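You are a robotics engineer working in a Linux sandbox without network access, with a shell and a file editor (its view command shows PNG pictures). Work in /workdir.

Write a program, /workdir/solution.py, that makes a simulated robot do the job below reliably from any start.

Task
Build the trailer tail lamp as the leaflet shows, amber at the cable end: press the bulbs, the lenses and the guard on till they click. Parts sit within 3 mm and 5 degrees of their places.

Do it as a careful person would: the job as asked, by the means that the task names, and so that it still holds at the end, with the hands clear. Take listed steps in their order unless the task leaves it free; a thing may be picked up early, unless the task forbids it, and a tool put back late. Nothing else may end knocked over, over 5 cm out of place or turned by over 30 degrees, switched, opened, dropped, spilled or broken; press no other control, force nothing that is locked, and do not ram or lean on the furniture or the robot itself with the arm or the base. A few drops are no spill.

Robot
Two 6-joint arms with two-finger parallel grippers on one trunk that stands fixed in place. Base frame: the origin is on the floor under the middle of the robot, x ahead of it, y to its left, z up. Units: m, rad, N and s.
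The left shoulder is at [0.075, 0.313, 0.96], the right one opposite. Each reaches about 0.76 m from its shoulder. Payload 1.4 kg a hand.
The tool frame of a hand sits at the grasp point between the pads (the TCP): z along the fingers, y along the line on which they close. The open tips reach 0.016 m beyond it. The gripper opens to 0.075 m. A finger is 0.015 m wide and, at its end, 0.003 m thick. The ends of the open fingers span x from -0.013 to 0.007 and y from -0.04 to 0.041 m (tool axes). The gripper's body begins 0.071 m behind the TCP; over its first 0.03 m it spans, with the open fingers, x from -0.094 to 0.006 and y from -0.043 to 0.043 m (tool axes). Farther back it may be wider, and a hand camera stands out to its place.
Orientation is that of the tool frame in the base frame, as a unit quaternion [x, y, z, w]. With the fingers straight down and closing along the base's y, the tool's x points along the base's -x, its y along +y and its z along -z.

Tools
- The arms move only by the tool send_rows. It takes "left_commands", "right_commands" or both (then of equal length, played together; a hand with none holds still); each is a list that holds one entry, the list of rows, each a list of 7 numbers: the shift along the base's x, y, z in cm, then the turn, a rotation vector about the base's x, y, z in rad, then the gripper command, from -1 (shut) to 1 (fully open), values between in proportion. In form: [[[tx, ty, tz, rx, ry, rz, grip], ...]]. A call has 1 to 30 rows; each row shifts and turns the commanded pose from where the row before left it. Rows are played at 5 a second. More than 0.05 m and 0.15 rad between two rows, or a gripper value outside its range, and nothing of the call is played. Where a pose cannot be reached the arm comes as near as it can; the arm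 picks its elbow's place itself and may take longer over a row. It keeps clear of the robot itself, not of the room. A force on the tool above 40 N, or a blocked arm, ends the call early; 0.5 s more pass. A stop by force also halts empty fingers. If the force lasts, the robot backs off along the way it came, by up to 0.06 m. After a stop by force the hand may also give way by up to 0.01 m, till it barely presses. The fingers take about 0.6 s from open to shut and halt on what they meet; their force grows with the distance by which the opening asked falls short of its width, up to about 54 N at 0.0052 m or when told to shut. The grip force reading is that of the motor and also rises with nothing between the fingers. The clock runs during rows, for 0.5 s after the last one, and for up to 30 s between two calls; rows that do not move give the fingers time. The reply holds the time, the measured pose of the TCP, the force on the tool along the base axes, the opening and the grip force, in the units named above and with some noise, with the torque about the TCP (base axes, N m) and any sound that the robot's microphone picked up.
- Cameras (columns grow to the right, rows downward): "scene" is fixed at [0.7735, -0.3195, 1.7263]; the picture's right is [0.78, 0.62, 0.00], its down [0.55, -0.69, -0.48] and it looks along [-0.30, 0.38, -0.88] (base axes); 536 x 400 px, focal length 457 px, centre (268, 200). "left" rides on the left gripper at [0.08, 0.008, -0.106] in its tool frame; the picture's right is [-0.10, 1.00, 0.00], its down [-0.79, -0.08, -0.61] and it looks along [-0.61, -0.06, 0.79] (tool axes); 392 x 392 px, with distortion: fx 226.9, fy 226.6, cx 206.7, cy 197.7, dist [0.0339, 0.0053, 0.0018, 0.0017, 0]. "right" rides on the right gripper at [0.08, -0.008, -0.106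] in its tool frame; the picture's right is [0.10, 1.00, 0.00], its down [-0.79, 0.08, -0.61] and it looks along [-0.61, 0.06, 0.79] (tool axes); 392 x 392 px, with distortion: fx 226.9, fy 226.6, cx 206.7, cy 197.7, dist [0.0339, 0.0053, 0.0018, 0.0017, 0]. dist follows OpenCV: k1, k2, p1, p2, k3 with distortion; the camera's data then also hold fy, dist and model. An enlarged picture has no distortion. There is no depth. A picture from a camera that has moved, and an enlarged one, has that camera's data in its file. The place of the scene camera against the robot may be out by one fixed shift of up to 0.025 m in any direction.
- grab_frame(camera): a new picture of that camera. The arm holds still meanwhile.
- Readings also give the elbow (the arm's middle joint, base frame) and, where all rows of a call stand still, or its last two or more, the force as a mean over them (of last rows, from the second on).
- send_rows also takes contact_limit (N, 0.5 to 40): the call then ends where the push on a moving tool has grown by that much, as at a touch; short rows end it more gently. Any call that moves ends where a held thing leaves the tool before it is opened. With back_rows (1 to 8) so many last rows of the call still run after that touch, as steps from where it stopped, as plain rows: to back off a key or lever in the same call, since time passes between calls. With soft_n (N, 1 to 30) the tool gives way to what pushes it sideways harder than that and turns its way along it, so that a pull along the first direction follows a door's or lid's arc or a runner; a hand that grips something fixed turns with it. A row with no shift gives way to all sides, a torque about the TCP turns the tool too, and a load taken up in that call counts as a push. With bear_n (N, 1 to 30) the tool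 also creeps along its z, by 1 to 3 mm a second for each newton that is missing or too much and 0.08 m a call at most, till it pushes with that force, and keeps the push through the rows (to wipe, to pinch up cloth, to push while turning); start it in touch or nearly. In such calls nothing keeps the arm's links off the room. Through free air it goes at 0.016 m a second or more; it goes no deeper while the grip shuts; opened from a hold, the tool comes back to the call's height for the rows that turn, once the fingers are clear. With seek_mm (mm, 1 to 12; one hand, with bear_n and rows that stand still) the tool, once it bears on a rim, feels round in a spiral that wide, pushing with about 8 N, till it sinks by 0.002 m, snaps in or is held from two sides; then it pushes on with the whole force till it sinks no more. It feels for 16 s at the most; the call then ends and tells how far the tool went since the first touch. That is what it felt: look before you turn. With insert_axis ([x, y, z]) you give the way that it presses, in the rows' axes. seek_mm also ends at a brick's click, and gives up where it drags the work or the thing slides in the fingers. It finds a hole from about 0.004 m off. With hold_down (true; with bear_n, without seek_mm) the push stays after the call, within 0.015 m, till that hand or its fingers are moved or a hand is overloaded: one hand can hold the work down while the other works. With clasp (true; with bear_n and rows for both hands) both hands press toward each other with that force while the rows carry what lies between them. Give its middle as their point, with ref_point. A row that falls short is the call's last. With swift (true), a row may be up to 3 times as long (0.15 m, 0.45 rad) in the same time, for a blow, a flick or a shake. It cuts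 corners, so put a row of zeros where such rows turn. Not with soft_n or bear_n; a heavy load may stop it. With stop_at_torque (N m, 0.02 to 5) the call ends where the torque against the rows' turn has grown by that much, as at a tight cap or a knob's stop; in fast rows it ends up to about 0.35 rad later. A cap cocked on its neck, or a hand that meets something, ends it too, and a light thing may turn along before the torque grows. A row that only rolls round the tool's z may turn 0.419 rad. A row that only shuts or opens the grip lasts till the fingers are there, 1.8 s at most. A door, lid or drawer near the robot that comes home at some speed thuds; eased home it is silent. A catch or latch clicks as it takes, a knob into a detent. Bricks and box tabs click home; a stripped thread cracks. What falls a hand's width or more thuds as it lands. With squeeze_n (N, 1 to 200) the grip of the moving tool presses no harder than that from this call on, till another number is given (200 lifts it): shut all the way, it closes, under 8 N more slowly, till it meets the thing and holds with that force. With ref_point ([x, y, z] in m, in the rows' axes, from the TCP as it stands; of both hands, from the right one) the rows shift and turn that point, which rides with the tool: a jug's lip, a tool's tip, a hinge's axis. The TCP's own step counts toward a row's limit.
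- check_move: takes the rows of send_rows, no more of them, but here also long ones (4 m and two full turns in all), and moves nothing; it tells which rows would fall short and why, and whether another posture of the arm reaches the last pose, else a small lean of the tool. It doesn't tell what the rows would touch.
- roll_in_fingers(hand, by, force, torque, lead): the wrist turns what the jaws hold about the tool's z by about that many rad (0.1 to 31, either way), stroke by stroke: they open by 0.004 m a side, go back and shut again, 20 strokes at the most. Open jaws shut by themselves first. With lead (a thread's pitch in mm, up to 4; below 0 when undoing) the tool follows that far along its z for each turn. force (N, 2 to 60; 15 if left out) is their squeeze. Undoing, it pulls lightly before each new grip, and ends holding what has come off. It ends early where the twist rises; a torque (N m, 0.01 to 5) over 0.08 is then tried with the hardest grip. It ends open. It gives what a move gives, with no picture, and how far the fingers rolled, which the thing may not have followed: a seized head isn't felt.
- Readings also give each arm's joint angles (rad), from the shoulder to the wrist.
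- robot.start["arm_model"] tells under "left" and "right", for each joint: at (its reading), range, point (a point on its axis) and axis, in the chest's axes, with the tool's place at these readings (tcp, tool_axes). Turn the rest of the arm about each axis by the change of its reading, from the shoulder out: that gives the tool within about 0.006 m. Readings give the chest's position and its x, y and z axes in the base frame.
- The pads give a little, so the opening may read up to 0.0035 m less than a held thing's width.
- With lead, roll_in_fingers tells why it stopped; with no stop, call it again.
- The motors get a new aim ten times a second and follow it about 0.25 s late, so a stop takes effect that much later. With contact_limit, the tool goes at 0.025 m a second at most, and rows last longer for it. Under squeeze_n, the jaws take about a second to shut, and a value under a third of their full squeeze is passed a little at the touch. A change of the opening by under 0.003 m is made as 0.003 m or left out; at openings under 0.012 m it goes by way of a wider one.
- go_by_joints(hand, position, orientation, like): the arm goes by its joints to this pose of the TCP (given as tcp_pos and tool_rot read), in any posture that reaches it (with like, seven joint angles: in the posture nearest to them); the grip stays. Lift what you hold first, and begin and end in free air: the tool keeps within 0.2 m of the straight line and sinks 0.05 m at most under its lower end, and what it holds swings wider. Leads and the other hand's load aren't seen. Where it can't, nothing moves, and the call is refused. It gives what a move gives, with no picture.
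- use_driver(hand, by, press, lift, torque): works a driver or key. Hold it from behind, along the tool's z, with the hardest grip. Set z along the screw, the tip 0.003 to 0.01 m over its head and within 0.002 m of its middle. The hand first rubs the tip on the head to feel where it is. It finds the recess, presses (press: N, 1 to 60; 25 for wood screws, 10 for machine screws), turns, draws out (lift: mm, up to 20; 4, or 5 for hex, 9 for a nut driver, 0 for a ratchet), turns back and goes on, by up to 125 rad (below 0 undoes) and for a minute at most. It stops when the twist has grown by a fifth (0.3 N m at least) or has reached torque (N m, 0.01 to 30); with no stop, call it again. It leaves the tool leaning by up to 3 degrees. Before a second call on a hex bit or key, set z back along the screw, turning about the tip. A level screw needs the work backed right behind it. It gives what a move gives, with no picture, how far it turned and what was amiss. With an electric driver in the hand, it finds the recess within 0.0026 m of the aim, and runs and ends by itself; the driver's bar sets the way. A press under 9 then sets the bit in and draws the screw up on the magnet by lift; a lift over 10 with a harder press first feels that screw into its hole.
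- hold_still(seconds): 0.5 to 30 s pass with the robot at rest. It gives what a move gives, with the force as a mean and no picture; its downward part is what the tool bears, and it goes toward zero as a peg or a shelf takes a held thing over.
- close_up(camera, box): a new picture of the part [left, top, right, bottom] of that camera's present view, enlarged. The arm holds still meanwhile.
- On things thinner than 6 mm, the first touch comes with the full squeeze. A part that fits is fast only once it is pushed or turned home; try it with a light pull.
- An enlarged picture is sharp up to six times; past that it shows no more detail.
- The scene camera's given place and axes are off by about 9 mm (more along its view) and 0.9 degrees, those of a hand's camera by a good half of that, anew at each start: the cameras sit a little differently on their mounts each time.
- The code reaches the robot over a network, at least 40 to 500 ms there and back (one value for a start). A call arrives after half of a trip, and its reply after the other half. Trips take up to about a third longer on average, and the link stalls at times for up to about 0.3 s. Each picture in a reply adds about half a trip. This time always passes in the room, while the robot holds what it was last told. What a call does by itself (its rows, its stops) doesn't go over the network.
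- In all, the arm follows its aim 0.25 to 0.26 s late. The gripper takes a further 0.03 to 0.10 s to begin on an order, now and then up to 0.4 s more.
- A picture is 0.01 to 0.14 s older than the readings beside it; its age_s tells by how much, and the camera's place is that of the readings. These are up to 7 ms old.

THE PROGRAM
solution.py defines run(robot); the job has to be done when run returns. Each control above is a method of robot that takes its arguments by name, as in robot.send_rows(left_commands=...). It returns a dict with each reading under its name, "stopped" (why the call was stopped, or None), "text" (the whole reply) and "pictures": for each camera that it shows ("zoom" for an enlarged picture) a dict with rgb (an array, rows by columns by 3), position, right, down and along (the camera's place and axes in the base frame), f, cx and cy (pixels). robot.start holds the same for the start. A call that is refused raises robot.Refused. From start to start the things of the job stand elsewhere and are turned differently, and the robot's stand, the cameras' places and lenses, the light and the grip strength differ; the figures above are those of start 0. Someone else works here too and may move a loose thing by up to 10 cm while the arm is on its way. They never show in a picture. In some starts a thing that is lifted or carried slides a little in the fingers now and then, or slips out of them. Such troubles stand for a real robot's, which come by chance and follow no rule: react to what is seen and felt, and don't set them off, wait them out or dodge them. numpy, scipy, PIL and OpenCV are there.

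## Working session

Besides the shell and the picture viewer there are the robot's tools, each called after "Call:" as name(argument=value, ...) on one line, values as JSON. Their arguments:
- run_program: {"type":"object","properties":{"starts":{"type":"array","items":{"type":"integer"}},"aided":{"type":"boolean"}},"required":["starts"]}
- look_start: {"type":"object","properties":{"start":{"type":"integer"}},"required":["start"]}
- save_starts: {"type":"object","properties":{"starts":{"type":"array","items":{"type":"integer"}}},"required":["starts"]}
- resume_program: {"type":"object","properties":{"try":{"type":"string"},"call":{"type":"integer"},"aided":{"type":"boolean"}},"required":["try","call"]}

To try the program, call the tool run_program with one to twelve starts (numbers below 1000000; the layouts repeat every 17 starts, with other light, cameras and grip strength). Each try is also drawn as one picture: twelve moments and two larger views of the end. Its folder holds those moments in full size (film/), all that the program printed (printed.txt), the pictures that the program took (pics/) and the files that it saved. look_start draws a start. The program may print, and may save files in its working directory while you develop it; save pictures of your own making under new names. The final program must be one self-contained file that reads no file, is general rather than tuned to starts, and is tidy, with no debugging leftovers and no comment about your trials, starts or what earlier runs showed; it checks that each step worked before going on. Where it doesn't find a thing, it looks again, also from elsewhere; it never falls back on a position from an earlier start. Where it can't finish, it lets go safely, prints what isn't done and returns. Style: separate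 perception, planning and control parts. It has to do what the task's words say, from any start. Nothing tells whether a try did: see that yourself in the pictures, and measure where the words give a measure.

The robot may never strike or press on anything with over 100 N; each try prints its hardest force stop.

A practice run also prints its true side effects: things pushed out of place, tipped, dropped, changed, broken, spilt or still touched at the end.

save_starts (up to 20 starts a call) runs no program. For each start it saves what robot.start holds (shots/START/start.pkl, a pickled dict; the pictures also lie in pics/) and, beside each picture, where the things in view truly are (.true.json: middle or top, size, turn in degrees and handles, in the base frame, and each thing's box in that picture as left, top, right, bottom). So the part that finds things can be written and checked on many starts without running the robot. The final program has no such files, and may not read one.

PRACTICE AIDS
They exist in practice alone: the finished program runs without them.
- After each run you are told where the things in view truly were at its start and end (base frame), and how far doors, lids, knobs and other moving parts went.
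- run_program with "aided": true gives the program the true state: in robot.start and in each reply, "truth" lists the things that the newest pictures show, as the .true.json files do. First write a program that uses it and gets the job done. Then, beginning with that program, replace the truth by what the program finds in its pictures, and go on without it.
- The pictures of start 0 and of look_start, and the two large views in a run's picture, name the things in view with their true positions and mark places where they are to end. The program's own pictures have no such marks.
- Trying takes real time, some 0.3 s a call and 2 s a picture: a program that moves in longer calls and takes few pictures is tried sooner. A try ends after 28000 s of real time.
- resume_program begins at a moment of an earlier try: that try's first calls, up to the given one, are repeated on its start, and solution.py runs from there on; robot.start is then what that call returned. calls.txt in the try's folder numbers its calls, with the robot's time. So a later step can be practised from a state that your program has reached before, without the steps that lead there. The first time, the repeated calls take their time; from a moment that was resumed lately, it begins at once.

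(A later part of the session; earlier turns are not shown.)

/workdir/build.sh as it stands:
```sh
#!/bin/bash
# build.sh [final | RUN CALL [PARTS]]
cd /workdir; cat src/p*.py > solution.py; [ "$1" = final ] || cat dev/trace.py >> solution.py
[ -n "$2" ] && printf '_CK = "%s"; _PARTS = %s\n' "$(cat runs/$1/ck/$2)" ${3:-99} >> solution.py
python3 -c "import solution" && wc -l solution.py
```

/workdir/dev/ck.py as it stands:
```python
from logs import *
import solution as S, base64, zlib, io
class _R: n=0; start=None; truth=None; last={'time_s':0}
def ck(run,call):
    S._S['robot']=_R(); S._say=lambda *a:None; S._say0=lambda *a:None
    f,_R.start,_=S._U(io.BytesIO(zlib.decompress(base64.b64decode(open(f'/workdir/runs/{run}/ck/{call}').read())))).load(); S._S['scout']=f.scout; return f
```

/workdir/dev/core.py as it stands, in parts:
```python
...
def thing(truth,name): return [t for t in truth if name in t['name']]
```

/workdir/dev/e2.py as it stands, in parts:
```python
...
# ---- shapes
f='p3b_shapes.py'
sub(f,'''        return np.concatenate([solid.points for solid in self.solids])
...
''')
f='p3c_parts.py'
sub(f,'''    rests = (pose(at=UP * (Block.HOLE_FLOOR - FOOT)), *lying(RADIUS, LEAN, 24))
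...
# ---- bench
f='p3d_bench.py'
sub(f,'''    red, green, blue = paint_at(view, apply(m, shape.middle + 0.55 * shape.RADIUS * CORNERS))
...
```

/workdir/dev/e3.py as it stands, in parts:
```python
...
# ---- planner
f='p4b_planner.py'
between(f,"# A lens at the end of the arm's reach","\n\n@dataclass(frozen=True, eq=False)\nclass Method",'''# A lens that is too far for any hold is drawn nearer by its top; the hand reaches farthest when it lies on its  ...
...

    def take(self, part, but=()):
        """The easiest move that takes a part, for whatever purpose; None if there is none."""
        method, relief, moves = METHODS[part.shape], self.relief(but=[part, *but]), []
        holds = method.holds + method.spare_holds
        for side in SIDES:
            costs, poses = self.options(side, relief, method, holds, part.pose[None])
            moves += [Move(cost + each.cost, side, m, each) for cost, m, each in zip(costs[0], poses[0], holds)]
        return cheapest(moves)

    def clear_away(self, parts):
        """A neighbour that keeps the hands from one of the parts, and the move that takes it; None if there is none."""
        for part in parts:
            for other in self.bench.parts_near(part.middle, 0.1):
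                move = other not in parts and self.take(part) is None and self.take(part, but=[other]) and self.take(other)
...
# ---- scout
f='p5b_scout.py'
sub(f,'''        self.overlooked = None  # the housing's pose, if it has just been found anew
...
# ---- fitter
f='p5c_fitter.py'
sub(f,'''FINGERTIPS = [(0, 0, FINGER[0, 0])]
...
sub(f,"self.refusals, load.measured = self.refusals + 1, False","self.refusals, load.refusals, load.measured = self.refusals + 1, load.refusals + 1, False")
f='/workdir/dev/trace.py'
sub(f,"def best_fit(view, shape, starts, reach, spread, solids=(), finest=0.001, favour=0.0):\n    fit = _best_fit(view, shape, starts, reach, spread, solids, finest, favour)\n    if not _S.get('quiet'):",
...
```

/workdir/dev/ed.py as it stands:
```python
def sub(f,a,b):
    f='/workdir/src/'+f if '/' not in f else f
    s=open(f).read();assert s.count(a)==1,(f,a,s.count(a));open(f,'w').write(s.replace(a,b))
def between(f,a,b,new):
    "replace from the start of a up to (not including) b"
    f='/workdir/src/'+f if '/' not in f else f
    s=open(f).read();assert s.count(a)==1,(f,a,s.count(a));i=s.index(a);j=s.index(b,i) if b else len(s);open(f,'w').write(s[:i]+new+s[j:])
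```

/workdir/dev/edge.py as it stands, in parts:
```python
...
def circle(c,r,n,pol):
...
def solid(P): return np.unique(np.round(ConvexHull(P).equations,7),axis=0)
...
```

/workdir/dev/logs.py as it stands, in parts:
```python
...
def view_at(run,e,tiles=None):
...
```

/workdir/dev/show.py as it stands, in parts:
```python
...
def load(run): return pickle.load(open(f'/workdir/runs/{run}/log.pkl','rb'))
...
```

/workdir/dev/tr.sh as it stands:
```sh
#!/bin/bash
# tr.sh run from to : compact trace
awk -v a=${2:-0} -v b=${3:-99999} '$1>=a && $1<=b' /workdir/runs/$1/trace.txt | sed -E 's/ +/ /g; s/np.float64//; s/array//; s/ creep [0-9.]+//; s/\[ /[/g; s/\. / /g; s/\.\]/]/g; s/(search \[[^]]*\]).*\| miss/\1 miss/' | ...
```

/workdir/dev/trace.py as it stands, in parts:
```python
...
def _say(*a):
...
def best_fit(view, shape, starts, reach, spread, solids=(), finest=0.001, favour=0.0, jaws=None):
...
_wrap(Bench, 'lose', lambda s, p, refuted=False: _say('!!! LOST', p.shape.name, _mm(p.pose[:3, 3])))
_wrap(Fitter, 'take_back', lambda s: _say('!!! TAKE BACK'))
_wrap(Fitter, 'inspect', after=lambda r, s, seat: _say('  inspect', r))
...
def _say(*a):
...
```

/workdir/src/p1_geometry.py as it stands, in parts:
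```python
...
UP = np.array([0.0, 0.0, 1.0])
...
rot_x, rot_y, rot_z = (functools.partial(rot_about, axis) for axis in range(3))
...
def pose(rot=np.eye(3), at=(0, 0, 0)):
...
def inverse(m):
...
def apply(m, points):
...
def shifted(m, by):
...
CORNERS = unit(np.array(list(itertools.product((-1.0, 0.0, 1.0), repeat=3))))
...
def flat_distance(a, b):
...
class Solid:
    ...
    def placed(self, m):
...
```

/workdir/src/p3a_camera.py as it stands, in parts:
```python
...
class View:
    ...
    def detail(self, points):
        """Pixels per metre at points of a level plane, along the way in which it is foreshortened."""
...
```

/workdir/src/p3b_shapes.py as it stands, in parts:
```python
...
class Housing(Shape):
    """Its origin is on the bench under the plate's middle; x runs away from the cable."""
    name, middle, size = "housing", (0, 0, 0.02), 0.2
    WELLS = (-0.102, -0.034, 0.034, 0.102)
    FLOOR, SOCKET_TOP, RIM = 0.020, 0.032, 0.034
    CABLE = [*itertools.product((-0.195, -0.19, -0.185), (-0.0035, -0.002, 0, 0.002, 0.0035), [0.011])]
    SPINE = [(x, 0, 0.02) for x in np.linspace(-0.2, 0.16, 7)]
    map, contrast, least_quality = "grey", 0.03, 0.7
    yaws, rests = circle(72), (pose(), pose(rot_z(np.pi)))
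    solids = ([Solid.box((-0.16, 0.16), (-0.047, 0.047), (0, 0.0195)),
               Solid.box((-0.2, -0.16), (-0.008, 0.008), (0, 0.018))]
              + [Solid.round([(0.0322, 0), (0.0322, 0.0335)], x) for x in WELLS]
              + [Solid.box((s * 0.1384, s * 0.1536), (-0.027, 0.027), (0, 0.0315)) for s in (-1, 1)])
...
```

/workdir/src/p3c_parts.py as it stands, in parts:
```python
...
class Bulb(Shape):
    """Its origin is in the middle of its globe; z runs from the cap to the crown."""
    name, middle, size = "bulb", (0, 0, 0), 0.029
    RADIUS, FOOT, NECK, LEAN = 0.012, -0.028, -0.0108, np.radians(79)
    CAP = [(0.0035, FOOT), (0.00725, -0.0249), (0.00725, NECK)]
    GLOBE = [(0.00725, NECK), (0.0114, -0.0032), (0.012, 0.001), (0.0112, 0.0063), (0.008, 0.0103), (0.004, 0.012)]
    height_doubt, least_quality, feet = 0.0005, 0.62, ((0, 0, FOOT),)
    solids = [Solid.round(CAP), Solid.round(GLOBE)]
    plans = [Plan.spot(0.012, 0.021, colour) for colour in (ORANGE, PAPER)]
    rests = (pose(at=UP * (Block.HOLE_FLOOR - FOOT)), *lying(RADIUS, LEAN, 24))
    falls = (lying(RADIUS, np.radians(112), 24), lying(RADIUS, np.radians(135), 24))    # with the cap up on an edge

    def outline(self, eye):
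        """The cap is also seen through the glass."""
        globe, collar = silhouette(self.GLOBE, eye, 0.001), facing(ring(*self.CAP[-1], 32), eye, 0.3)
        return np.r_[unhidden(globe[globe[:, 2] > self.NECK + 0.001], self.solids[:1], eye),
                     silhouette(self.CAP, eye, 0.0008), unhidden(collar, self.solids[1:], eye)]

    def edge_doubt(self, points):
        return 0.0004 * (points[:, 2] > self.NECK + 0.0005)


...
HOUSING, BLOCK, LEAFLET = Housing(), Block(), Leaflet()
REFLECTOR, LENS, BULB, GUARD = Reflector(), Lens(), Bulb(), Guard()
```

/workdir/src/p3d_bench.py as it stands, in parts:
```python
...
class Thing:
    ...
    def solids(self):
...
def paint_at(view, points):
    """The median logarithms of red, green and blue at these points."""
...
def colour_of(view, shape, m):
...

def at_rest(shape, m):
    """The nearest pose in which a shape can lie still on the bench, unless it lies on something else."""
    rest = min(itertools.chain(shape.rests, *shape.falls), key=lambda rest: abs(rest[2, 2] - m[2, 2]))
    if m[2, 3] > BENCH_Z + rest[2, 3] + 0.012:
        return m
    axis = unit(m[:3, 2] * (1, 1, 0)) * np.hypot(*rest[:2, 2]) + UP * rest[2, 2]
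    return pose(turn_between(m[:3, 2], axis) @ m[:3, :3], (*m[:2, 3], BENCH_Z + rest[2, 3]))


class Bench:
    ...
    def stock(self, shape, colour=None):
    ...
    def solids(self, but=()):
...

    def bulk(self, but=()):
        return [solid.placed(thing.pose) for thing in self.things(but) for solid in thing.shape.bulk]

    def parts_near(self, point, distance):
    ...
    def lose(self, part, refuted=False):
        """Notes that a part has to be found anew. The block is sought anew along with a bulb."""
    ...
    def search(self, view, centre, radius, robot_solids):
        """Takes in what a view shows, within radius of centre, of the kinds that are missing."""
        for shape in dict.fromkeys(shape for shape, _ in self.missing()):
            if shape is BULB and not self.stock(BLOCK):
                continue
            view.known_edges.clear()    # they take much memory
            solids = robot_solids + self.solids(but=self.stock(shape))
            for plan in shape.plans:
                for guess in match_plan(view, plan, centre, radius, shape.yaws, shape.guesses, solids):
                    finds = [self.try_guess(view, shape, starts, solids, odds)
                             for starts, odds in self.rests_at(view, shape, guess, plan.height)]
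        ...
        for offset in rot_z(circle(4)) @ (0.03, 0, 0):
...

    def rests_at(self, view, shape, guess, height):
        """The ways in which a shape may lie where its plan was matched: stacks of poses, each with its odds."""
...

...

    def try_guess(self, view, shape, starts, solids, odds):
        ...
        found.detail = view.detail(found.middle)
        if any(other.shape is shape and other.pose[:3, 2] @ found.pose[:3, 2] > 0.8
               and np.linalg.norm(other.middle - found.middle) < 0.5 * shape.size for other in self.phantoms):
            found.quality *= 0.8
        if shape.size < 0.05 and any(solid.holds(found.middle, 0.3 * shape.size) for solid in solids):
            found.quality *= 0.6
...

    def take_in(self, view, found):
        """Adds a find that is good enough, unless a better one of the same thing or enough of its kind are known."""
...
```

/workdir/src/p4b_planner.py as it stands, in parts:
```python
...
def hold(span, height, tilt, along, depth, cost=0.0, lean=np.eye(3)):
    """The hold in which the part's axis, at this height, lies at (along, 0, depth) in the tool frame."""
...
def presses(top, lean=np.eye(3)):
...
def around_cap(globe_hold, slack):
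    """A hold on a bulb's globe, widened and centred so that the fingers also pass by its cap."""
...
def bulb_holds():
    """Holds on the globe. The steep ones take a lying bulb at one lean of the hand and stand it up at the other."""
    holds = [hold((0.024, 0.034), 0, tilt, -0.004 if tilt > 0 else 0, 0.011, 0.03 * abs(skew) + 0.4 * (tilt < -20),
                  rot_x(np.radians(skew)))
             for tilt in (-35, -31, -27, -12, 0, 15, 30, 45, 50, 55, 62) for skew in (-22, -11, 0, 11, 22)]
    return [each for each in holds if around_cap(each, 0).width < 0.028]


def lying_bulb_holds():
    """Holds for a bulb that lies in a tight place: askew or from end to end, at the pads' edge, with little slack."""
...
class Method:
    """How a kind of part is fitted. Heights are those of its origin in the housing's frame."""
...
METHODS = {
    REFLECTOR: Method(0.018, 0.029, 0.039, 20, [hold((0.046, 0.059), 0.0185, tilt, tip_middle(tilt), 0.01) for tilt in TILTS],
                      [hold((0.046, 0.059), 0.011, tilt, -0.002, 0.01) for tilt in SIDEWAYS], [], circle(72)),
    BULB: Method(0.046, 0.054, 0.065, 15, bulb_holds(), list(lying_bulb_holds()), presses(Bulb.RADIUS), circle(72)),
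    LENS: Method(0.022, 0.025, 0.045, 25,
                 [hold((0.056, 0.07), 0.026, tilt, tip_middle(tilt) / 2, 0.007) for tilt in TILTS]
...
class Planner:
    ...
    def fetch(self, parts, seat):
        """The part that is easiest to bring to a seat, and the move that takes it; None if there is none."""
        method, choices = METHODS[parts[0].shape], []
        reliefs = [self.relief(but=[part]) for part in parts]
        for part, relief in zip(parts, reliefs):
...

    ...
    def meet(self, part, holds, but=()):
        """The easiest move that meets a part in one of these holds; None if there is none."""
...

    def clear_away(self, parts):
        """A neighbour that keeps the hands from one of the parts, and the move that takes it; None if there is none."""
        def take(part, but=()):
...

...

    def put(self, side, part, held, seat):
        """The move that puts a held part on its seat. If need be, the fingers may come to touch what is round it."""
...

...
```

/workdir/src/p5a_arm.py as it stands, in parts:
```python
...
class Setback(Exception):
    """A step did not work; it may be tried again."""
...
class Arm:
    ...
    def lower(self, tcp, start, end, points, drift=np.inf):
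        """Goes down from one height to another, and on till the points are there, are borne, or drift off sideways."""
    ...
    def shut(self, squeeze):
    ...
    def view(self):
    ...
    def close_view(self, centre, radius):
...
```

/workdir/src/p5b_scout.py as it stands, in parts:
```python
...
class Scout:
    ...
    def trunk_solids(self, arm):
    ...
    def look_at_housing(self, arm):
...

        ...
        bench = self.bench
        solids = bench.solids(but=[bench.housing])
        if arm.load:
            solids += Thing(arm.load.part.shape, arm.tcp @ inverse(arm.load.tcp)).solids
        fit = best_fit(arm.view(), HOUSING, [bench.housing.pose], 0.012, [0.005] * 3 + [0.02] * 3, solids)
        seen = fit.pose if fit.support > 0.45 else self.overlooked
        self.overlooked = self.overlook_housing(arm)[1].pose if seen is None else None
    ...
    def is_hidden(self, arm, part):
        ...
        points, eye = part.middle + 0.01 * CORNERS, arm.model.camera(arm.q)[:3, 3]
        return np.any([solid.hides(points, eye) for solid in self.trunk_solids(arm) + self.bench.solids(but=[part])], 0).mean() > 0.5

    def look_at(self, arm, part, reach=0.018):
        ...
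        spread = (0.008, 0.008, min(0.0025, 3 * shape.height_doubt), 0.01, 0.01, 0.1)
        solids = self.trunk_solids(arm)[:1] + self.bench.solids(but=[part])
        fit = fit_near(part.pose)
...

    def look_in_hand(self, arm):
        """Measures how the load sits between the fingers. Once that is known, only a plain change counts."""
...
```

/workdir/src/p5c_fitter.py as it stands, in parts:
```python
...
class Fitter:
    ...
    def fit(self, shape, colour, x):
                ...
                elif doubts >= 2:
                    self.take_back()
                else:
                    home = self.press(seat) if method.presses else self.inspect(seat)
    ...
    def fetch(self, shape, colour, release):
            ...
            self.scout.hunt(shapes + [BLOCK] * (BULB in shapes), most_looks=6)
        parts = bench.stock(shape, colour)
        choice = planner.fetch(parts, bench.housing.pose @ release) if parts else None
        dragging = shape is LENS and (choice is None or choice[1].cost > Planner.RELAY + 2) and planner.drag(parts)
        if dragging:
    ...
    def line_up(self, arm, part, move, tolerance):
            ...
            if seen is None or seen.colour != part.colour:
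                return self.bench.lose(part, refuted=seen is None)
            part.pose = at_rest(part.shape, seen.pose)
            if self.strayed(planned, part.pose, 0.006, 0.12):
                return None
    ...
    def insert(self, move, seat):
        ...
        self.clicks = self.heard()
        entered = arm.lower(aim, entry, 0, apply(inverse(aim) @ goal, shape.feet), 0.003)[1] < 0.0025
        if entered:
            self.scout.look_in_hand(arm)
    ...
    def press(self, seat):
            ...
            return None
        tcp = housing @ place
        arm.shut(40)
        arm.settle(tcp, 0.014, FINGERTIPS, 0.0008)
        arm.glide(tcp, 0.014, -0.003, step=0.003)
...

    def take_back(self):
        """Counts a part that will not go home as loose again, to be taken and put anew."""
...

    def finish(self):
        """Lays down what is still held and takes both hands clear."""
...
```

```bash
cd /workdir/dev; export OMP_NUM_THREADS=1; cat > e.py <<'EOF'
from ed import *
sub('p3b_shapes.py','FLOOR, SOCKET_TOP, RIM = 0.020, 0.032, 0.034','FLOOR, SOCKET_TOP, RIM, BULB_SEAT = 0.020, 0.032, 0.034, 0.046')
sub('p3c_parts.py','''    # with the cap up on an edge
''','''    # with the cap up on an edge
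    # How it may sit in a well, in the frame of its seat: upright, leaning in the socket's mouth, or lying across it.
    in_well = (pose(at=[UP * 0.0025]), *(pose(rot_z(circle(16))) @ pose(rot_y(np.radians(lean)), (out, 0, 0.003))
                                         for lean, out in ((20, 0.007), (35, 0.012), (65, 0.013))))
''')
sub('p3d_bench.py','rest[2, 3] + 0.012:','rest[2, 3] + 0.01:')
sub('p3d_bench.py','''    def bulk(self, but=()):''','''    def screens(self, part):
        """The solids that may hide a part. A bulb is seen inside the reflector that is round it."""
        bowls = [thing for thing, _ in self.fitted if thing.shape is REFLECTOR and part.shape is BULB]
        return self.solids(but=[part, *(bowl for bowl in bowls if flat_distance(bowl.middle, part.middle) < 0.025)])

    def bulk(self, but=()):''')
sub('p3d_bench.py','''            if shape is BULB and not self.stock(BLOCK):
''','''            if shape is BULB and any(part.shape is BULB for part in self.lost):
                self.search_wells(view, robot_solids)
            if shape is BULB and not self.stock(BLOCK):
''')
sub('p3d_bench.py','''    def rests_at(self''','''    def search_wells(self, view, robot_solids):
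        """Takes in the bulbs that have fallen into wells."""
        housing = self.refit_housing(view, robot_solids)
        for x in HOUSING.WELLS[sum(part.shape is BULB for part, _ in self.fitted):] if housing.support > 0.6 else ():
            found = self.bulb_in_well(view, housing.pose @ pose(at=(x, 0, HOUSING.BULB_SEAT)), robot_solids)
            found.quality *= 0.92 * self.credit(found)
            self.take_in(view, found)

    def refit_housing(self, view, solids):
        """The housing's fit close to where it is known to be, behind these and the known solids."""
        return best_fit(view, HOUSING, [self.housing.pose], 0.012, [0.005] * 3 + [0.02] * 3, solids + self.solids(but=[self.housing]))

    def bulb_in_well(self, view, seat, solids, favour=0.0):
        """The bulb that best explains what is seen at a seat. An upright one is ahead by favour."""
        fits = [best_fit(view, BULB, seat @ way, 0.002, [0.001] * 3 + [0.03] * 3, solids + self.housing.solids) for way in BULB.in_well]
        fit = max(fits, key=lambda each: each.quality + favour * (each is fits[0]))
        return Thing(BULB, fit.pose, colour_of(view, BULB, fit.pose), fit.quality, view.detail(seat[:3, 3]))

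    def rests_at(self''')
between('p3d_bench.py','''        if any(other.shape is shape and other.pose[:3, 2]''','''        if shape.size < 0.05 and any(solid.holds''','''        found.quality *= self.credit(found)
''')
sub('p3d_bench.py','''    def take_in(self''','''    def credit(self, found):
        """A find counts for less if one like it has been refuted."""
        alike = [other for other in self.phantoms if other.shape is found.shape and other.pose[:3, 2] @ found.pose[:3, 2] > 0.8]
        return 0.8 if any(np.linalg.norm(other.middle - found.middle) < 0.5 * found.shape.size for other in alike) else 1.0

    def take_in(self''')
sub('p5b_scout.py','''        solids = bench.solids(but=[bench.housing])
        if arm.load:
            solids += Thing(arm.load.part.shape, arm.tcp @ inverse(arm.load.tcp)).solids
        fit = best_fit(arm.view(), HOUSING, [bench.housing.pose], 0.012, [0.005] * 3 + [0.02] * 3, solids)
''','''        fit = bench.refit_housing(arm.view(), Thing(arm.load.part.shape, arm.tcp @ inverse(arm.load.tcp)).solids if arm.load else [])
''')
sub('p5b_scout.py','self.trunk_solids(arm) + self.bench.solids(but=[part])]','self.trunk_solids(arm) + self.bench.screens(part)]')
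sub('p5b_scout.py','self.trunk_solids(arm)[:1] + self.bench.solids(but=[part])','self.trunk_solids(arm)[:1] + self.bench.screens(part)')
sub('p5b_scout.py','''    def look_in_hand(self''','''    def look_in_well(self, arm, seat):
        """The bulb that has been put on a seat, as this hand sees it."""
        return self.bench.bulb_in_well(arm.close_view(seat[:3, 3], 0.08), seat, [], 0.1)

    def look_in_hand(self''')
sub('p5c_fitter.py','''        tcp = housing @ place
        arm.shut(40)
''','''        if self.placed.shape is BULB:
            seen = self.scout.look_in_well(arm, housing @ seat)
            if seen.pose[2, 2] < 0.97:
                self.take_back(seen.pose)
                raise Setback("the bulb leans in its socket")
        tcp = housing @ place
        arm.shut(40)
''')
between('p5c_fitter.py','''    def take_back(self):''','''    def finish''','''    def take_back(self, m):
        """Counts a part that will not go home as loose again, in this pose, to be taken and put anew."""
        self.bench.fitted.pop()
        self.bench.loose.append(self.placed)
        self.placed.pose, self.placed, self.move = m, None, None

''')
sub('p5c_fitter.py','''                    self.take_back()
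''','''                    self.take_back(shifted(self.placed.pose, 0.003 * UP))
''')
sub('p5c_fitter.py','''        entered = arm.lower(aim, entry, 0, apply(inverse(aim) @ goal, shape.feet), 0.003)[1] < 0.0025
''','''        entered = np.less(arm.lower(aim, entry, 0, apply(inverse(aim) @ goal, shape.feet), 0.003), (0.005, 0.0025)).all()
''')
sub('p5c_fitter.py','''                return self.bench.lose(part, refuted=seen is None)
''','''                self.bench.lose(part, refuted=seen is None)
                raise Setback(f"the {part.shape.name} is not where it was")
''')
between('p5c_fitter.py','''        parts = bench.stock(shape, colour)
        choice = planner.fetch''','''        dragging =''','''        goal, stock = bench.housing.pose @ release, bench.stock(shape, colour)
        on_seat = bench.parts_near(goal[:3, 3], 0.03)
        parts = [part for part in on_seat if part in stock] or stock
        choice = planner.remove([part for part in on_seat if part not in stock]) or planner.fetch(parts, goal)
''')
between('p4b_planner.py','''    def clear_away(self''','''    def put(self''','''    def take(self, part, but=()):
        return self.meet(part, METHODS[part.shape].holds + METHODS[part.shape].spare_holds, but)

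    def remove(self, parts):
        """The first of these parts that can be taken in any hold, and the move that takes it; None if there is none."""
        return next(((part, move) for part in parts for move in [self.take(part)] if move), None)

    def clear_away(self, parts):
        """A neighbour that keeps the hands from one of the parts, and the move that takes it; None if there is none."""
        return self.remove(other for part in parts if self.take(part) is None
                           for other in self.bench.parts_near(part.middle, 0.1) if other not in parts and self.take(part, but=[other]))

''')
sub('p4b_planner.py','''        method, choices = METHODS[parts[0].shape], []
''','''        if not parts:
            return None
        method, choices = METHODS[parts[0].shape], []
''')
sub('/workdir/dev/trace.py',"lambda s: _say('!!! TAKE BACK')","lambda s, m: _say('!!! TAKE BACK')")
EOF
python3 e.py; cd ..; ./build.sh; cd dev; cat > t71.py <<'EOF'
from ck import *
for run,call in (('038_start64',480),('038_start79',454),('038_start77',259-3),('038_start67',240)):
    cs=sorted(map(int,os.listdir(f'/workdir/runs/{run}/ck')));call=min(cs,key=lambda c:abs(c-call))
    f=ck(run,call);b=f.bench;part,seat=b.fitted[-1];S0=b.housing.pose@seat;f.take_back(S0)
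    for way in S.BULB.in_well:
        o=[]
        for m in way[::3]:
            part.pose=S0@shifted(m,-.001*UP);t=time.time();r=f.planner.fetch([part],shifted(S0,.008*UP));o.append(r and '%.1f/%d'%(r[1].cost,np.degrees(np.arcsin(-r[1].tcp[2,0]))))
        print(run,call,o,'%.0fs'%(time.time()-t))
EOF
python3 t71.py
```

```text
2488 solution.py
038_start64 480 ['0.1/0'] 0s
038_start64 480 ['0.0/-4', '1.0/-2', '0.8/-2', '0.1/-4', '0.2/8', '0.2/8'] 0s
038_start64 480 ['0.1/-5', None, None, '0.1/-5', '0.8/8', '0.5/-5'] 0s
038_start64 480 [None, '8.0/-1', '7.9/-2', None, None, None] 0s
038_start79 454 ['0.1/0'] 0s
038_start79 454 ['0.0/-4', '0.0/-4', '0.0/-4', '0.2/8', '0.2/8', '0.0/-4'] 0s
038_start79 454 ['0.1/-5', '0.1/-5', '0.1/-5', '0.8/8', '0.8/8', '0.1/-5'] 0s
038_start79 454 ['6.7/-2', '6.2/-2', '6.2/-2', None, None, '8.1/-2'] 1s
038_start77 256 ['0.1/0'] 0s
038_start77 256 ['0.0/-4', '0.3/-4', '0.0/-4', '0.2/8', '0.2/8', '0.0/-4'] 0s
038_start77 256 ['0.1/-5', '0.5/-5', '0.1/-5', '0.8/8', '0.8/8', '0.1/-5'] 0s
038_start77 256 ['7.1/-2', '6.2/-2', '6.1/-2', '11.6/47', None, None] 0s
038_start67 240 ['0.1/0'] 0s
038_start67 240 ['0.0/-4', '0.0/-4', '0.2/8', '0.2/8', '0.0/-4', '0.0/-4'] 0s
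038_start67 240 ['0.1/-5', '0.1/-5', '0.4/-5', '0.3/-5', '0.1/-5', '0.1/-5'] 0s
038_start67 240 ['6.3/-2', None, '11.6/5', None, None, '6.1/-2'] 1s
```

```bash
cd /workdir/dev; export OMP_NUM_THREADS=1; cat > e.py <<'EOF'
from ed import *
sub('p4b_planner.py','''    """Holds on the globe. The steep ones take a lying bulb at one lean of the hand and stand it up at the other."""
''','''    """Holds on the globe. The steep ones take a lying bulb at one lean of the hand and stand it up at the other.

    The shallow ones are for a bulb that sits low in a well.
    """
''')
sub('p4b_planner.py','''    return [each for each in holds if around_cap(each, 0).width < 0.028]
''','''    shallow = [hold((0.024, 0.034), 0, 0, -0.003, 0.013, 3, rot_y(np.radians(lean)) @ rot_z(azimuth))
               for lean, count in ((0, 1), (20, 6), (35, 10)) for azimuth in circle(count)]
    return [each for each in holds + shallow if around_cap(each, 0).width < 0.028]
''')
sub('p4b_planner.py','BULB: Method(0.046, 0.054, 0.065, 15, bulb_holds(), list(lying_bulb_holds()), presses(Bulb.RADIUS), circle(72)),','BULB: Method(Housing.BULB_SEAT, 0.054, 0.065, 15, bulb_holds(), list(lying_bulb_holds()), presses(Bulb.RADIUS), circle(72)),')
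EOF
python3 e.py; cd ..; ./build.sh; cd dev; sed -i 's/-.001\*UP/-.003*UP/' t71.py; python3 t71.py; cat > t72.py <<'EOF'
from ck import *
for run,call in (('038_start64',510),('038_start79',492),('038_start76',300),('038_start67',240),('038_start78',230)):
    cs=sorted(map(int,os.listdir(f'/workdir/runs/{run}/ck')));call=min(cs,key=lambda c:abs(c-call))
    f=ck(run,call);b=f.bench
    if f.placed: b.fitted.pop()
    n=sum(p.shape is S.BULB for p,_ in b.fitted)
    es=[e for e in load(run) if e['call']>call and ('search' in e or e['shape']=='housing')][:7 if call>400 else 3]
    for e in es:
        v=view_at(run,e)
        h=b.refit_housing(v,[]);o=[]
        for x in HOUSING.WELLS[n:]:
            t=b.bulb_in_well(v,h.pose@pose(at=(x,0,.046)),[]);o.append('%.2f/%d%s'%(t.quality,np.degrees(np.arccos(t.pose[2,2])),t.colour[0]))
        print(run[-2:],e['call'],e['cam'],'%.2f'%h.support,o)
EOF
python3 t72.py
```

```text
2493 solution.py
038_start64 480 ['3.0/0'] 0s
038_start64 480 ['3.0/0', '3.6/0', '3.4/0', '3.1/0', '3.3/0', '3.1/0'] 0s
038_start64 480 ['3.1/0', '4.1/0', '3.7/0', '3.2/0', '3.6/0', '3.5/0'] 0s
038_start64 480 ['10.6/-6', '8.6/0', '9.4/7', None, None, None] 0s
038_start79 454 ['3.0/0'] 0s
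038_start79 454 ['3.0/0', '3.0/0', '3.0/0', '3.0/0', '3.0/0', '3.0/0'] 0s
038_start79 454 ['3.1/0', '3.1/0', '3.1/0', '3.0/0', '3.0/0', '3.0/0'] 0s
038_start79 454 ['7.4/-6', '7.0/-6', '6.1/-6', None, None, '7.3/-6'] 1s
038_start77 256 ['3.0/0'] 0s
038_start77 256 ['3.0/0', '3.0/0', '3.0/0', '3.0/0', '3.0/0', '3.0/0'] 0s
038_start77 256 ['3.1/0', '3.1/0', '3.1/0', '3.0/0', '3.0/0', '3.0/0'] 0s
038_start77 256 ['8.4/-6', '7.7/0', '7.4/-6', None, None, '7.7/-6'] 1s
038_start67 240 ['3.0/0'] 0s
038_start67 240 ['3.0/0', '3.0/0', '3.0/0', '3.0/0', '3.0/0', '3.0/0'] 0s
038_start67 240 ['3.1/0', '3.1/0', '3.0/0', '3.0/0', '3.0/0', '3.1/0'] 0s
038_start67 240 ['5.5/-6', None, '8.7/-6', '14.8/-6', '8.3/-6', '6.8/-6'] 1sTraceback (most recent call last):
  File "/workdir/dev/t72.py", line 10, in <module>
    h=b.refit_housing(v,[]);o=[]
  File "/workdir/solution.py", line 1035, in refit_housing
    return best_fit(view, HOUSING, [self.housing.pose], 0.012, [0.005] * 3 + [0.02] * 3, solids + self.solids(but=[self.housing]))
  File "/workdir/solution.py", line 2413, in best_fit
    _say('    scene guard %.2f' % fit.support, _mm(fit.pose[:3, 3] - starts[1][:3, 3]))
                                                                     ~~~~~~^^^
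IndexError: list index out of range
```

```bash
cd /workdir/dev; export OMP_NUM_THREADS=1; sed -i "s/S._S\['robot'\]=_R();/S._S['robot']=_R(); S._S['quiet']=1;/" ck.py; python3 t72.py; cd ..; ./build.sh 038_start64 480 1
```

```text
64 515 right 0.92 ['0.54/1c']
64 520 right 0.85 ['0.74/35c']
64 525 right 0.83 ['0.64/65c']
64 531 right 0.54 ['0.59/35c']
64 542 scene 0.83 ['0.75/36c']
64 548 right 0.83 ['0.80/34c']
64 553 right 0.73 ['0.79/35c']
79 498 right 0.88 ['0.78/36c']
79 503 right 0.74 ['0.65/35c']
79 508 right 0.87 ['0.58/37c']
79 514 right 0.73 ['0.61/1c']
79 524 scene 0.74 ['0.81/37c']
79 530 right 0.78 ['0.70/64c']
79 535 right 0.85 ['0.78/36c']
76 348 left 0.63 ['0.39/34c', '0.39/65c']
76 358 left 0.68 ['0.38/34c', '0.37/35c']
76 372 left 0.80 ['0.69/0c', '0.64/33c']
67 243 left 0.77 ['0.75/1a', '0.72/33c', '0.64/19c', '0.64/33c']
67 273 scene 0.77 ['0.67/0a', '0.58/34c', '0.56/34c', '0.50/36c']
67 314 right 0.67 ['0.53/65a', '0.44/34c', '0.46/64c', '0.42/63c']
78 252 right 0.71 ['0.43/35c', '0.50/67c', '0.49/63c', '0.44/36r']
78 267 right 0.88 ['0.82/1a', '0.53/19c', '0.32/34c', '0.00/0c']
78 296 right 0.72 ['0.84/1a', '0.71/35c', '0.49/35c', '0.17/64c']
2494 solution.py
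```

Call:
resume_program(try="038_start64", call=480)

```text
start 64: the program ran to its end; ended at 1185 s after 46 calls; force stops 0; side effects: none; picture: runs/042_start64/film.png
truly, at the start (base frame, m): tail lamp housing middle [0.502, -0.166, 0.757], turned -92.0 degrees; reflector middle [0.687, 0.081, 0.751], turned 10.0 degrees; reflector middle [0.508, 0.214, 0.751], turned -64.0 degrees; reflector middle [0.52, 0.074, 0.751], turned -139.0 degrees; reflector middle [0.608, 0.164, 0.751], turned 148.0 degrees; amber bulb middle [0.325, -0.207, 0.75], turned -107.0 degrees; amber lens middle [0.394, -0.53, 0.763], turned 136.0 degrees; clear bulb middle [0.402, -0.035, 0.75], turned 100.0 degrees; red lens middle [0.506, -0.557, 0.763], turned -176.0 degrees; clear bulb middle [0.414, -0.338, 0.75], turned 91.0 degrees; red lens middle [0.493, -0.42, 0.763], turned 110.0 degrees; clear bulb middle [0.365, -0.152, 0.765], turned -90.0 degrees; white lens middle [0.693, -0.443, 0.763], turned 26.0 degrees; stone guard middle [0.624, -0.118, 0.771], turned -95.0 degrees
truly, at the end (base frame, m): tail lamp housing middle [0.502, -0.165, 0.757], turned -92.0 degrees; reflector middle [0.497, -0.288, 0.769], turned -90.0 degrees; reflector middle [0.504, -0.083, 0.769], turned -96.0 degrees; reflector middle [0.5, -0.22, 0.769], turned 144.0 degrees; reflector middle [0.502, -0.151, 0.769], turned 120.0 degrees; amber bulb middle [0.505, -0.083, 0.778], turned 146.0 degrees; amber lens middle [0.394, -0.53, 0.763], turned 136.0 degrees; clear bulb middle [0.5, -0.219, 0.778], turned 138.0 degrees; red lens middle [0.506, -0.557, 0.763], turned -176.0 degrees; clear bulb middle [0.498, -0.287, 0.778], turned -35.0 degrees; red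 lens middle [0.493, -0.42, 0.763], turned 110.0 degrees; clear bulb middle [0.503, -0.151, 0.778], turned -169.0 degrees; white lens middle [0.693, -0.443, 0.763], turned 26.0 degrees; stone guard middle [0.624, -0.118, 0.771], turned -95.0 degrees
Setback: the bulb leans in its socket
left 0
```

```bash
cd /workdir; W=150 dev/tr.sh 042_start64 | head -50; cd dev; export OMP_NUM_THREADS=1; sed -i "s/t.colour\[0\]))/t.colour[0])+'(%.2f)'%(paint_at(v,apply(t.pose,(0,0,-.015)+.003*CORNERS))@(1,0,-1)))/" t72.py; python3 t72.py
```

```text
 480 === FIT bulb clear 0.102 t=1086
 480 PRESS right cost 0.1 tilt 8 az -51 at [493 -270 786] w 0
 482 scene guard 0.96 [-0 0.1 -0.6]
 483 fit housing sup 0.85 q 0.52 [0.2 0 -0.3] [-2 2 0]
 484 fit bulb sup 0.41 q 0.43 [-1.3 1.9 -1.4] [6 13 0]
 484 fit bulb sup 0.83 q 0.77 [-6.2 -14 1.5] [-4 -76 2362]
 484 fit bulb sup 0.62 q 0.64 [-5.6 -20.3 -1.2] [0 35 2743]
 484 fit bulb sup 0.50 q 0.52 [-5.6 -21.4 -1.2] [41 64 2780]
 484 !!! TAKE BACK
 484 !!! SETBACK the bulb leans in its socket
 484 FETCH right cost 0.1 tilt 23 az 48 at [488 -277 790] w 24
 486 scene guard 0.95 [-0.1 0.1 -0.5]
 488 fit bulb sup 0.65 q 0.69 [-0.3 0.4 0.6] [10 -5 83]
 488 fit bulb sup 0.68 q 0.70 [-7.4 -9.1 0.4] [10 -6 80]
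 488 fit bulb sup 0.68 q 0.70 [-3.9 -4.3 0.5] [10 -5 80]
 488 fit bulb sup 0.65 q 0.69 [3.1 5.2 0.7] [10 -5 79]
 488 fit bulb sup 0.63 q 0.68 [6.6 9.9 0.8] [9 -5 79]
 491 miss 3.6/12.2 0.2/0.4 |
 491 fit bulb sup 0.75 q 0.66 [-0.5 -0.4 -0.3] [8 -7 6]
 491 fit bulb sup 0.72 q 0.65 [-6.8 -10.2 -0.6] [9 -7 1]
 491 fit bulb sup 0.76 q 0.67 [-3.6 -5.3 -0.5] [8 -7 5]
 491 fit bulb sup 0.74 q 0.66 [2.7 4.5 -0.2] [8 -6 5]
 491 fit bulb sup 0.72 q 0.65 [5.8 9.4 -0 ] [8 -6 4]
 494 miss v 1.2/-0.5 1.2/-0.5
 494 shut 22.8
 496 fit bulb sup 0.87 q 0.78 [-0.1 0.4 -0.3] [-4 -20 -6]
 496 in hand [1.6 -0.6 -0.5 -22 5.6 3.5]
 496 PUT right cost 0.0 tilt 0 az 103 at [493 -270 794] w 24
 498 scene guard 0.94 [-0.2 0.2 -0.4]
 499 fit housing sup 0.64 q 0.51 [0.2 -0.7 0.6] [-7 -13 -1]
 500 fit bulb sup 0.78 q 0.67 [-0.3 0.4 -0.7] [-2 -6 2]
 500 fit bulb sup 0.79 q 0.67 [-0.4 0.6 -1 ] [-4 -6 5]
 500 in hand [1.6 -0.6 -0.5 -22 5.6 3.5]
 502 miss 0.4/1.9 |
 502 fit bulb sup 0.85 q 0.75 [-0.2 0.1 -0.1] [-12 -5 2]
 502 in hand [1.6 -0.6 -0.5 -22 5.6 3.5]
 505 miss v 0.4/2.2 0.5/0.1 0.5/0.1
 505 fit bulb sup 0.87 q 0.68 [-0.3 0.3 -0.4] [-13 -7 2]
 505 in hand [1.6 -0.6 -0.5 -22 5.6 3.5]
 508 miss 0.5/0.1 0.7/0.1 0.7/0.1
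 508 PRESS right cost 0.1 tilt 8 az -46 at [494 -271 786] w 0
 511 scene guard 0.96 [-0.1 0.1 -0.6]
 512 fit housing sup 0.86 q 0.56 [-0.1 0.3 0 ] [-4 2 -1]
 513 fit bulb sup 0.86 q 0.75 [-0.4 0 -0.5] [-8 -9 0]
 513 fit bulb sup 0.46 q 0.49 [2.7 -10.5 -1.5] [3 -32 -2355]
 513 fit bulb sup 0.35 q 0.44 [-12.4 -7 -0 ] [-11 19 1168]
 513 fit bulb sup 0.32 q 0.39 [-6.8 -2.1 -0.3] [20 9 380]
 514 shut 0.0
 522 miss 1.6/5.4 0.5/-0.0 |
 522 TEXT ['heard: snap']
64 515 right 0.92 ['0.54/1c(0.62)']
64 520 right 0.85 ['0.74/35c(0.51)']
64 525 right 0.83 ['0.64/65c(1.02)']
64 531 right 0.54 ['0.59/35c(0.83)']
64 542 scene 0.83 ['0.75/36c(0.71)']
64 548 right 0.83 ['0.80/34c(0.33)']
64 553 right 0.73 ['0.79/35c(0.71)']
79 498 right 0.88 ['0.78/36c(0.43)']
79 503 right 0.74 ['0.65/35c(0.27)']
79 508 right 0.87 ['0.58/37c(0.75)']
79 514 right 0.73 ['0.61/1c(0.49)']
79 524 scene 0.74 ['0.81/37c(1.01)']
79 530 right 0.78 ['0.70/64c(1.15)']
79 535 right 0.85 ['0.78/36c(1.04)']
76 348 left 0.63 ['0.39/34c(0.24)', '0.39/65c(0.10)']
76 358 left 0.68 ['0.38/34c(0.22)', '0.37/35c(0.24)']
76 372 left 0.80 ['0.69/0c(0.34)', '0.64/33c(0.24)']
67 243 left 0.77 ['0.75/1a(1.65)', '0.72/33c(0.44)', '0.64/19c(0.25)', '0.64/33c(0.26)']
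67 273 scene 0.77 ['0.67/0a(1.20)', '0.58/34c(0.21)', '0.56/34c(0.20)', '0.50/36c(0.20)']
67 314 right 0.67 ['0.53/65a(1.81)', '0.44/34c(0.26)', '0.46/64c(0.15)', '0.42/63c(0.15)']
78 252 right 0.71 ['0.43/35c(0.30)', '0.50/67c(0.17)', '0.49/63c(0.18)', '0.44/36r(0.20)']
78 267 right 0.88 ['0.82/1a(1.58)', '0.53/19c(0.25)', '0.32/34c(0.45)', '0.00/0c(0.27)']
78 296 right 0.72 ['0.84/1a(1.64)', '0.71/35c(0.74)', '0.49/35c(0.34)', '0.17/64c(0.33)']
```

```bash
cd /workdir/dev; export OMP_NUM_THREADS=1; cat > e.py <<'EOF'
from ed import *
between('p3d_bench.py','''    def bulb_in_well(self''','''    def rests_at(self''','')
sub('p3d_bench.py','''def at_rest(shape, m):''','''def bulb_in_well(view, seat, solids, favour=0.0):
    """The bulb that best explains what is seen at a seat. An upright one is ahead by favour."""
    fits = [best_fit(view, BULB, seat @ way, 0.002, [0.001] * 3 + [0.03] * 3, solids) for way in BULB.in_well]
    fit = max(fits, key=lambda each: each.quality + favour * (each is fits[0]))
    return Thing(BULB, fit.pose, colour_of(view, BULB, fit.pose), fit.quality, view.detail(seat[:3, 3]))


def at_rest(shape, m):''')
sub('p3d_bench.py','''        """Takes in the bulbs that have fallen into wells."""''','''        """Takes in the bulbs that have fallen into wells. The brass cap tells one from the rings of an empty well."""''')
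sub('p3d_bench.py','''            found = self.bulb_in_well(view, housing.pose @ pose(at=(x, 0, HOUSING.BULB_SEAT)), robot_solids)
            found.quality *= 0.92 * self.credit(found)
''','''            seat = housing.pose @ pose(at=(x, 0, HOUSING.BULB_SEAT))
            found = bulb_in_well(view, seat, robot_solids + self.screens(Thing(BULB, seat)))
            red, _, blue = paint_at(view, apply(found.pose, 0.003 * CORNERS + (BULB.NECK - 0.004) * UP))
            found.quality *= self.credit(found) * (0.92 if red - blue > 0.5 else 0.8)
''')
sub('p5b_scout.py','''    def look_in_well(self, arm, seat):
        """The bulb that has been put on a seat, as this hand sees it."""
        return self.bench.bulb_in_well(arm.close_view(seat[:3, 3], 0.08), seat, [], 0.1)''','''    def look_in_well(self, arm, bulb, seat):
        """The pose of a bulb that has been put on a seat, as this hand sees it."""
        return bulb_in_well(arm.close_view(seat[:3, 3], 0.08), seat, self.bench.screens(bulb), 0.1).pose''')
sub('p5c_fitter.py','''            seen = self.scout.look_in_well(arm, housing @ seat)
            if seen.pose[2, 2] < 0.97:
                self.take_back(seen.pose)
''','''            seen = self.scout.look_in_well(arm, self.placed, housing @ seat)
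            if seen[2, 2] < 0.97:
                self.take_back(seen)
''')
EOF
python3 e.py; cd ..; W=150 dev/tr.sh 038_start66 700 790 | cut -c1-140; cd dev; python3 sh.py 038_start66 4 0.5 711 715 720 722 733 738 776 | tail -1
```

```text
 701 miss 0.4/5.8 1.0/-0.9 0.6/0.5 |
 701 TEXT ['heard: snap']
 702 push 0.9,-1.4,0.3(1,0,7) 0.1,-0.9,-0.1(1,0,9) 0.1,-0.2,-0.4(3,-1,12) -0.1,0.4,-0.5(-0,-1,13) -0.1,-0.0,-0.8(2,-2,17) -0.6,0.1,-1.9(-0,-
 703 === FIT guard 0.0 t=1575
 703 FETCH left cost 0.1 tilt 30 az 41 at [531 147 740] w 6
 706 scene guard 0.92 [0.2 -1.9 2.5]
 708 fit guard sup 0.88 q 0.85 [-0.3 -0.6 1.5] [-2 -7 -2]
 711 miss 0.3/6.9 0.5/-1.0 |
 711 fit guard sup 0.63 q 0.68 [-0.7 -0.4 1.3] [-3 -5 -4]
 714 miss v 1.0/-0.7 1.0/-0.7
 714 shut 5.4
 716 fit guard sup 0.60 q 0.67 [-0.1 -0.3 0.2] [3 -1 0]
 716 fit guard sup 0.59 q 0.66 [-0.2 -0.4 0.3] [3 -1 1]
 716 in hand [0.9 0.2 0.8 -0.7 -2 2.1]
 716 PUT left cost 0.0 tilt 29 az 53 at [386 112 761] w 6
 718 fit housing sup 0.74 q 0.23 [0.8 0.4 1 ] [-4 -2 1]
 719 fit guard sup 0.49 q 0.65 [-0.6 -0.9 -5.8] [-27 20 -20]
 719 fit guard sup 0.51 q 0.66 [-1.2 -1.9 -6.4] [-28 15 -3]
 719 in hand [0.9 0.2 0.8 -0.7 -2 2.1]
 722 miss 2.9/6.7 0.8/0.2 |
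 722 fit guard sup 0.41 q 0.61 [-0.8 -0.9 -5.3] [-36 28 6]
 722 fit guard sup 0.55 q 0.67 [-0.5 -1.2 -6.8] [-26 15 -3]
 722 in hand [0.9 0.2 0.8 -0.7 -2 2.1]
 726 miss v 0.8/4.3 1.2/3.8 1.2/3.7(1,-1,6N) 1.2/3.7(1,-1,6N)
 726 !!! SETBACK the guard did not go into its seat
 726 PUT left cost 0.1 tilt 29 az -126 at [387 112 761] w 6
 729 fit housing sup 0.75 q 0.61 [-0.9 -0.1 -0.1] [1 -9 4]
 730 fit guard sup 0.35 q 0.33 [0.2 0 -0.5] [-11 9 -5]
 730 fit guard sup 0.61 q 0.69 [-0.4 -0.2 -12.2] [51 -35 -4]
 730 in hand [0 0 0 0 0 0]
 730 PUT left cost 0.2 tilt 33 az -126 at [386 112 761] w 6
 732 fit housing sup 0.82 q 0.54 [-0.4 0.2 0.3] [1 -11 0]
 733 fit guard sup 0.46 q 0.62 [0.4 0.7 -0.6] [20 -15 -10]
 733 fit guard sup 0.46 q 0.61 [0.7 1.1 -0.4] [22 -17 -8]
 733 in hand [0 0 0 0 0 0]
 738 miss 1.6/1.1 1.3/0.8 1.6/0.5 0.4/-0.3 |
 738 fit guard sup 0.59 q 0.68 [0.1 0.4 -0.8] [27 -11 -12]
 738 fit guard sup 0.59 q 0.68 [0.3 0.6 -0.8] [29 -13 -11]
 738 in hand [0 0 0 0 0 0]
 741 miss v 1.5/7.3 6.6/5.5 6.6/5.5
 741 !!! SETBACK the guard did not go into its seat
 741 PUT left cost 1.1 tilt 33 az 53 at [385 112 761] w 6
 742 TEXT ['heard: thud', 'stopped in row 30 (left hand): the held thing left the tool; the commanded pose is now the measured one']
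 742 !!! SETBACK the left arm was stopped: stopped in row 30 (left hand): the held thing left the tool; the commanded pose is now the measur
 742 !!! LOST guard [311.2 177.4 905.6]
 748 search [303 243 760] miss ['guard'] cpu 1
 754 search [268 42 760] miss ['guard'] cpu 1
 759 search [258 358 760] miss ['guard'] cpu 2
 765 search [541 127 760] miss ['guard'] cpu 1
 776 search [385 112 760] miss ['guard'] cpu 3
 781 search [564 499 760] miss ['guard'] cpu 1
 787 search [205 477 760] miss ['guard'] cpu 1Traceback (most recent call last):
  File "/workdir/dev/sh.py", line 8, in <module>
    if not es: im=pic(r,numbers(r)[int(c)])['rgb'][...,::-1].copy()
                        ~~~~~~~~~~^^^^^^^^
KeyError: 715
```

```bash
cd /workdir/dev; export OMP_NUM_THREADS=1; python3 sh.py 038_start66 3 0.66 716 719 722 730 738 776 | tail -1; cd ..; for f in runs/03[2348]_*/trace.txt; do awk -v n=$f '/FIT guard/{on=1} on&&/FETCH/{s=s" T"$7} on&&/shut +[456]\./{h=1} on&&h&&/fit guard/{s=s" "$5} on&&/SETBACK/{s=s" !"} /PRESS/{h=0} END{print substr(n,6,11), s}' $f; done | cut -c1-150
```

```text
032_start36  T50 0.88 0.84 0.85 0.88
032_start41  T9 0.91 0.83 0.87 0.85
032_start45 
032_start46  T9 0.87 0.92 0.93 0.94
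032_start50  T10 0.93 0.94 0.96 0.99
033_start51  T10 0.95 0.93 0.91 0.90
033_start52  T10 0.89 0.93 0.96 0.99
033_start53  T50 T50 0.88 0.84 0.88 0.88
033_start54  T10 0.87 0.87 0.93 0.99
033_start55  T10 0.85 0.86 0.94 0.98
033_start56  T20 T20 0.94 0.94 0.97 0.91
033_start57  T20 0.92 0.94 0.95 0.90
033_start58  T10 0.89 0.87 0.96 0.97
033_start59  T9 0.93 0.90 0.84 0.90
033_start62  T10 0.81 0.77 0.78 0.90 0.96
034_start61  T10 0.85 0.83 0.93 0.97
034_start63  T10 0.83 0.85 0.93 0.97
034_start64  T ! T ! T ! ! T ! T ! T ! T ! T ! T ! T !
034_start65  T20 T20 T19 T19 0.89 0.96 0.98 0.93
034_start66  T10 0.85 0.60 0.63 0.69 0.67 0.68 0.68 0.71 0.68
034_start67 
034_start68  T10 0.92 0.84 0.89 0.91
034_start69  T9 0.86 0.85 0.90 0.93
034_start70  T49 0.82 0.85 0.84 ! 0.81 0.81 0.70 0.66
034_start71  T10 0.83 0.82 0.87 0.94
034_start72  T10 0.86 0.85 0.61 0.68 ! 0.92 0.90 0.86
034_start73  T19 0.84 0.80 0.79 0.86 0.71 0.72
038_start64 
038_start66  T30 0.60 0.59 0.49 0.51 0.41 0.55 ! 0.35 0.61 0.46 0.46 0.59 0.59 ! ! ! ! ! ! ! ! ! ! ! ! !
038_start67  T10 0.92 0.97 0.97 0.97
038_start70 
038_start74  T20 0.95 0.89 0.99 0.93
038_start75 
038_start76  T10 0.82 0.85 0.87 0.93
038_start77  T30 0.70 0.70 0.69 0.72 0.73 0.74 0.72 0.72
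038_start78  T9 0.87 0.87 0.93 1.00
038_start79 
```

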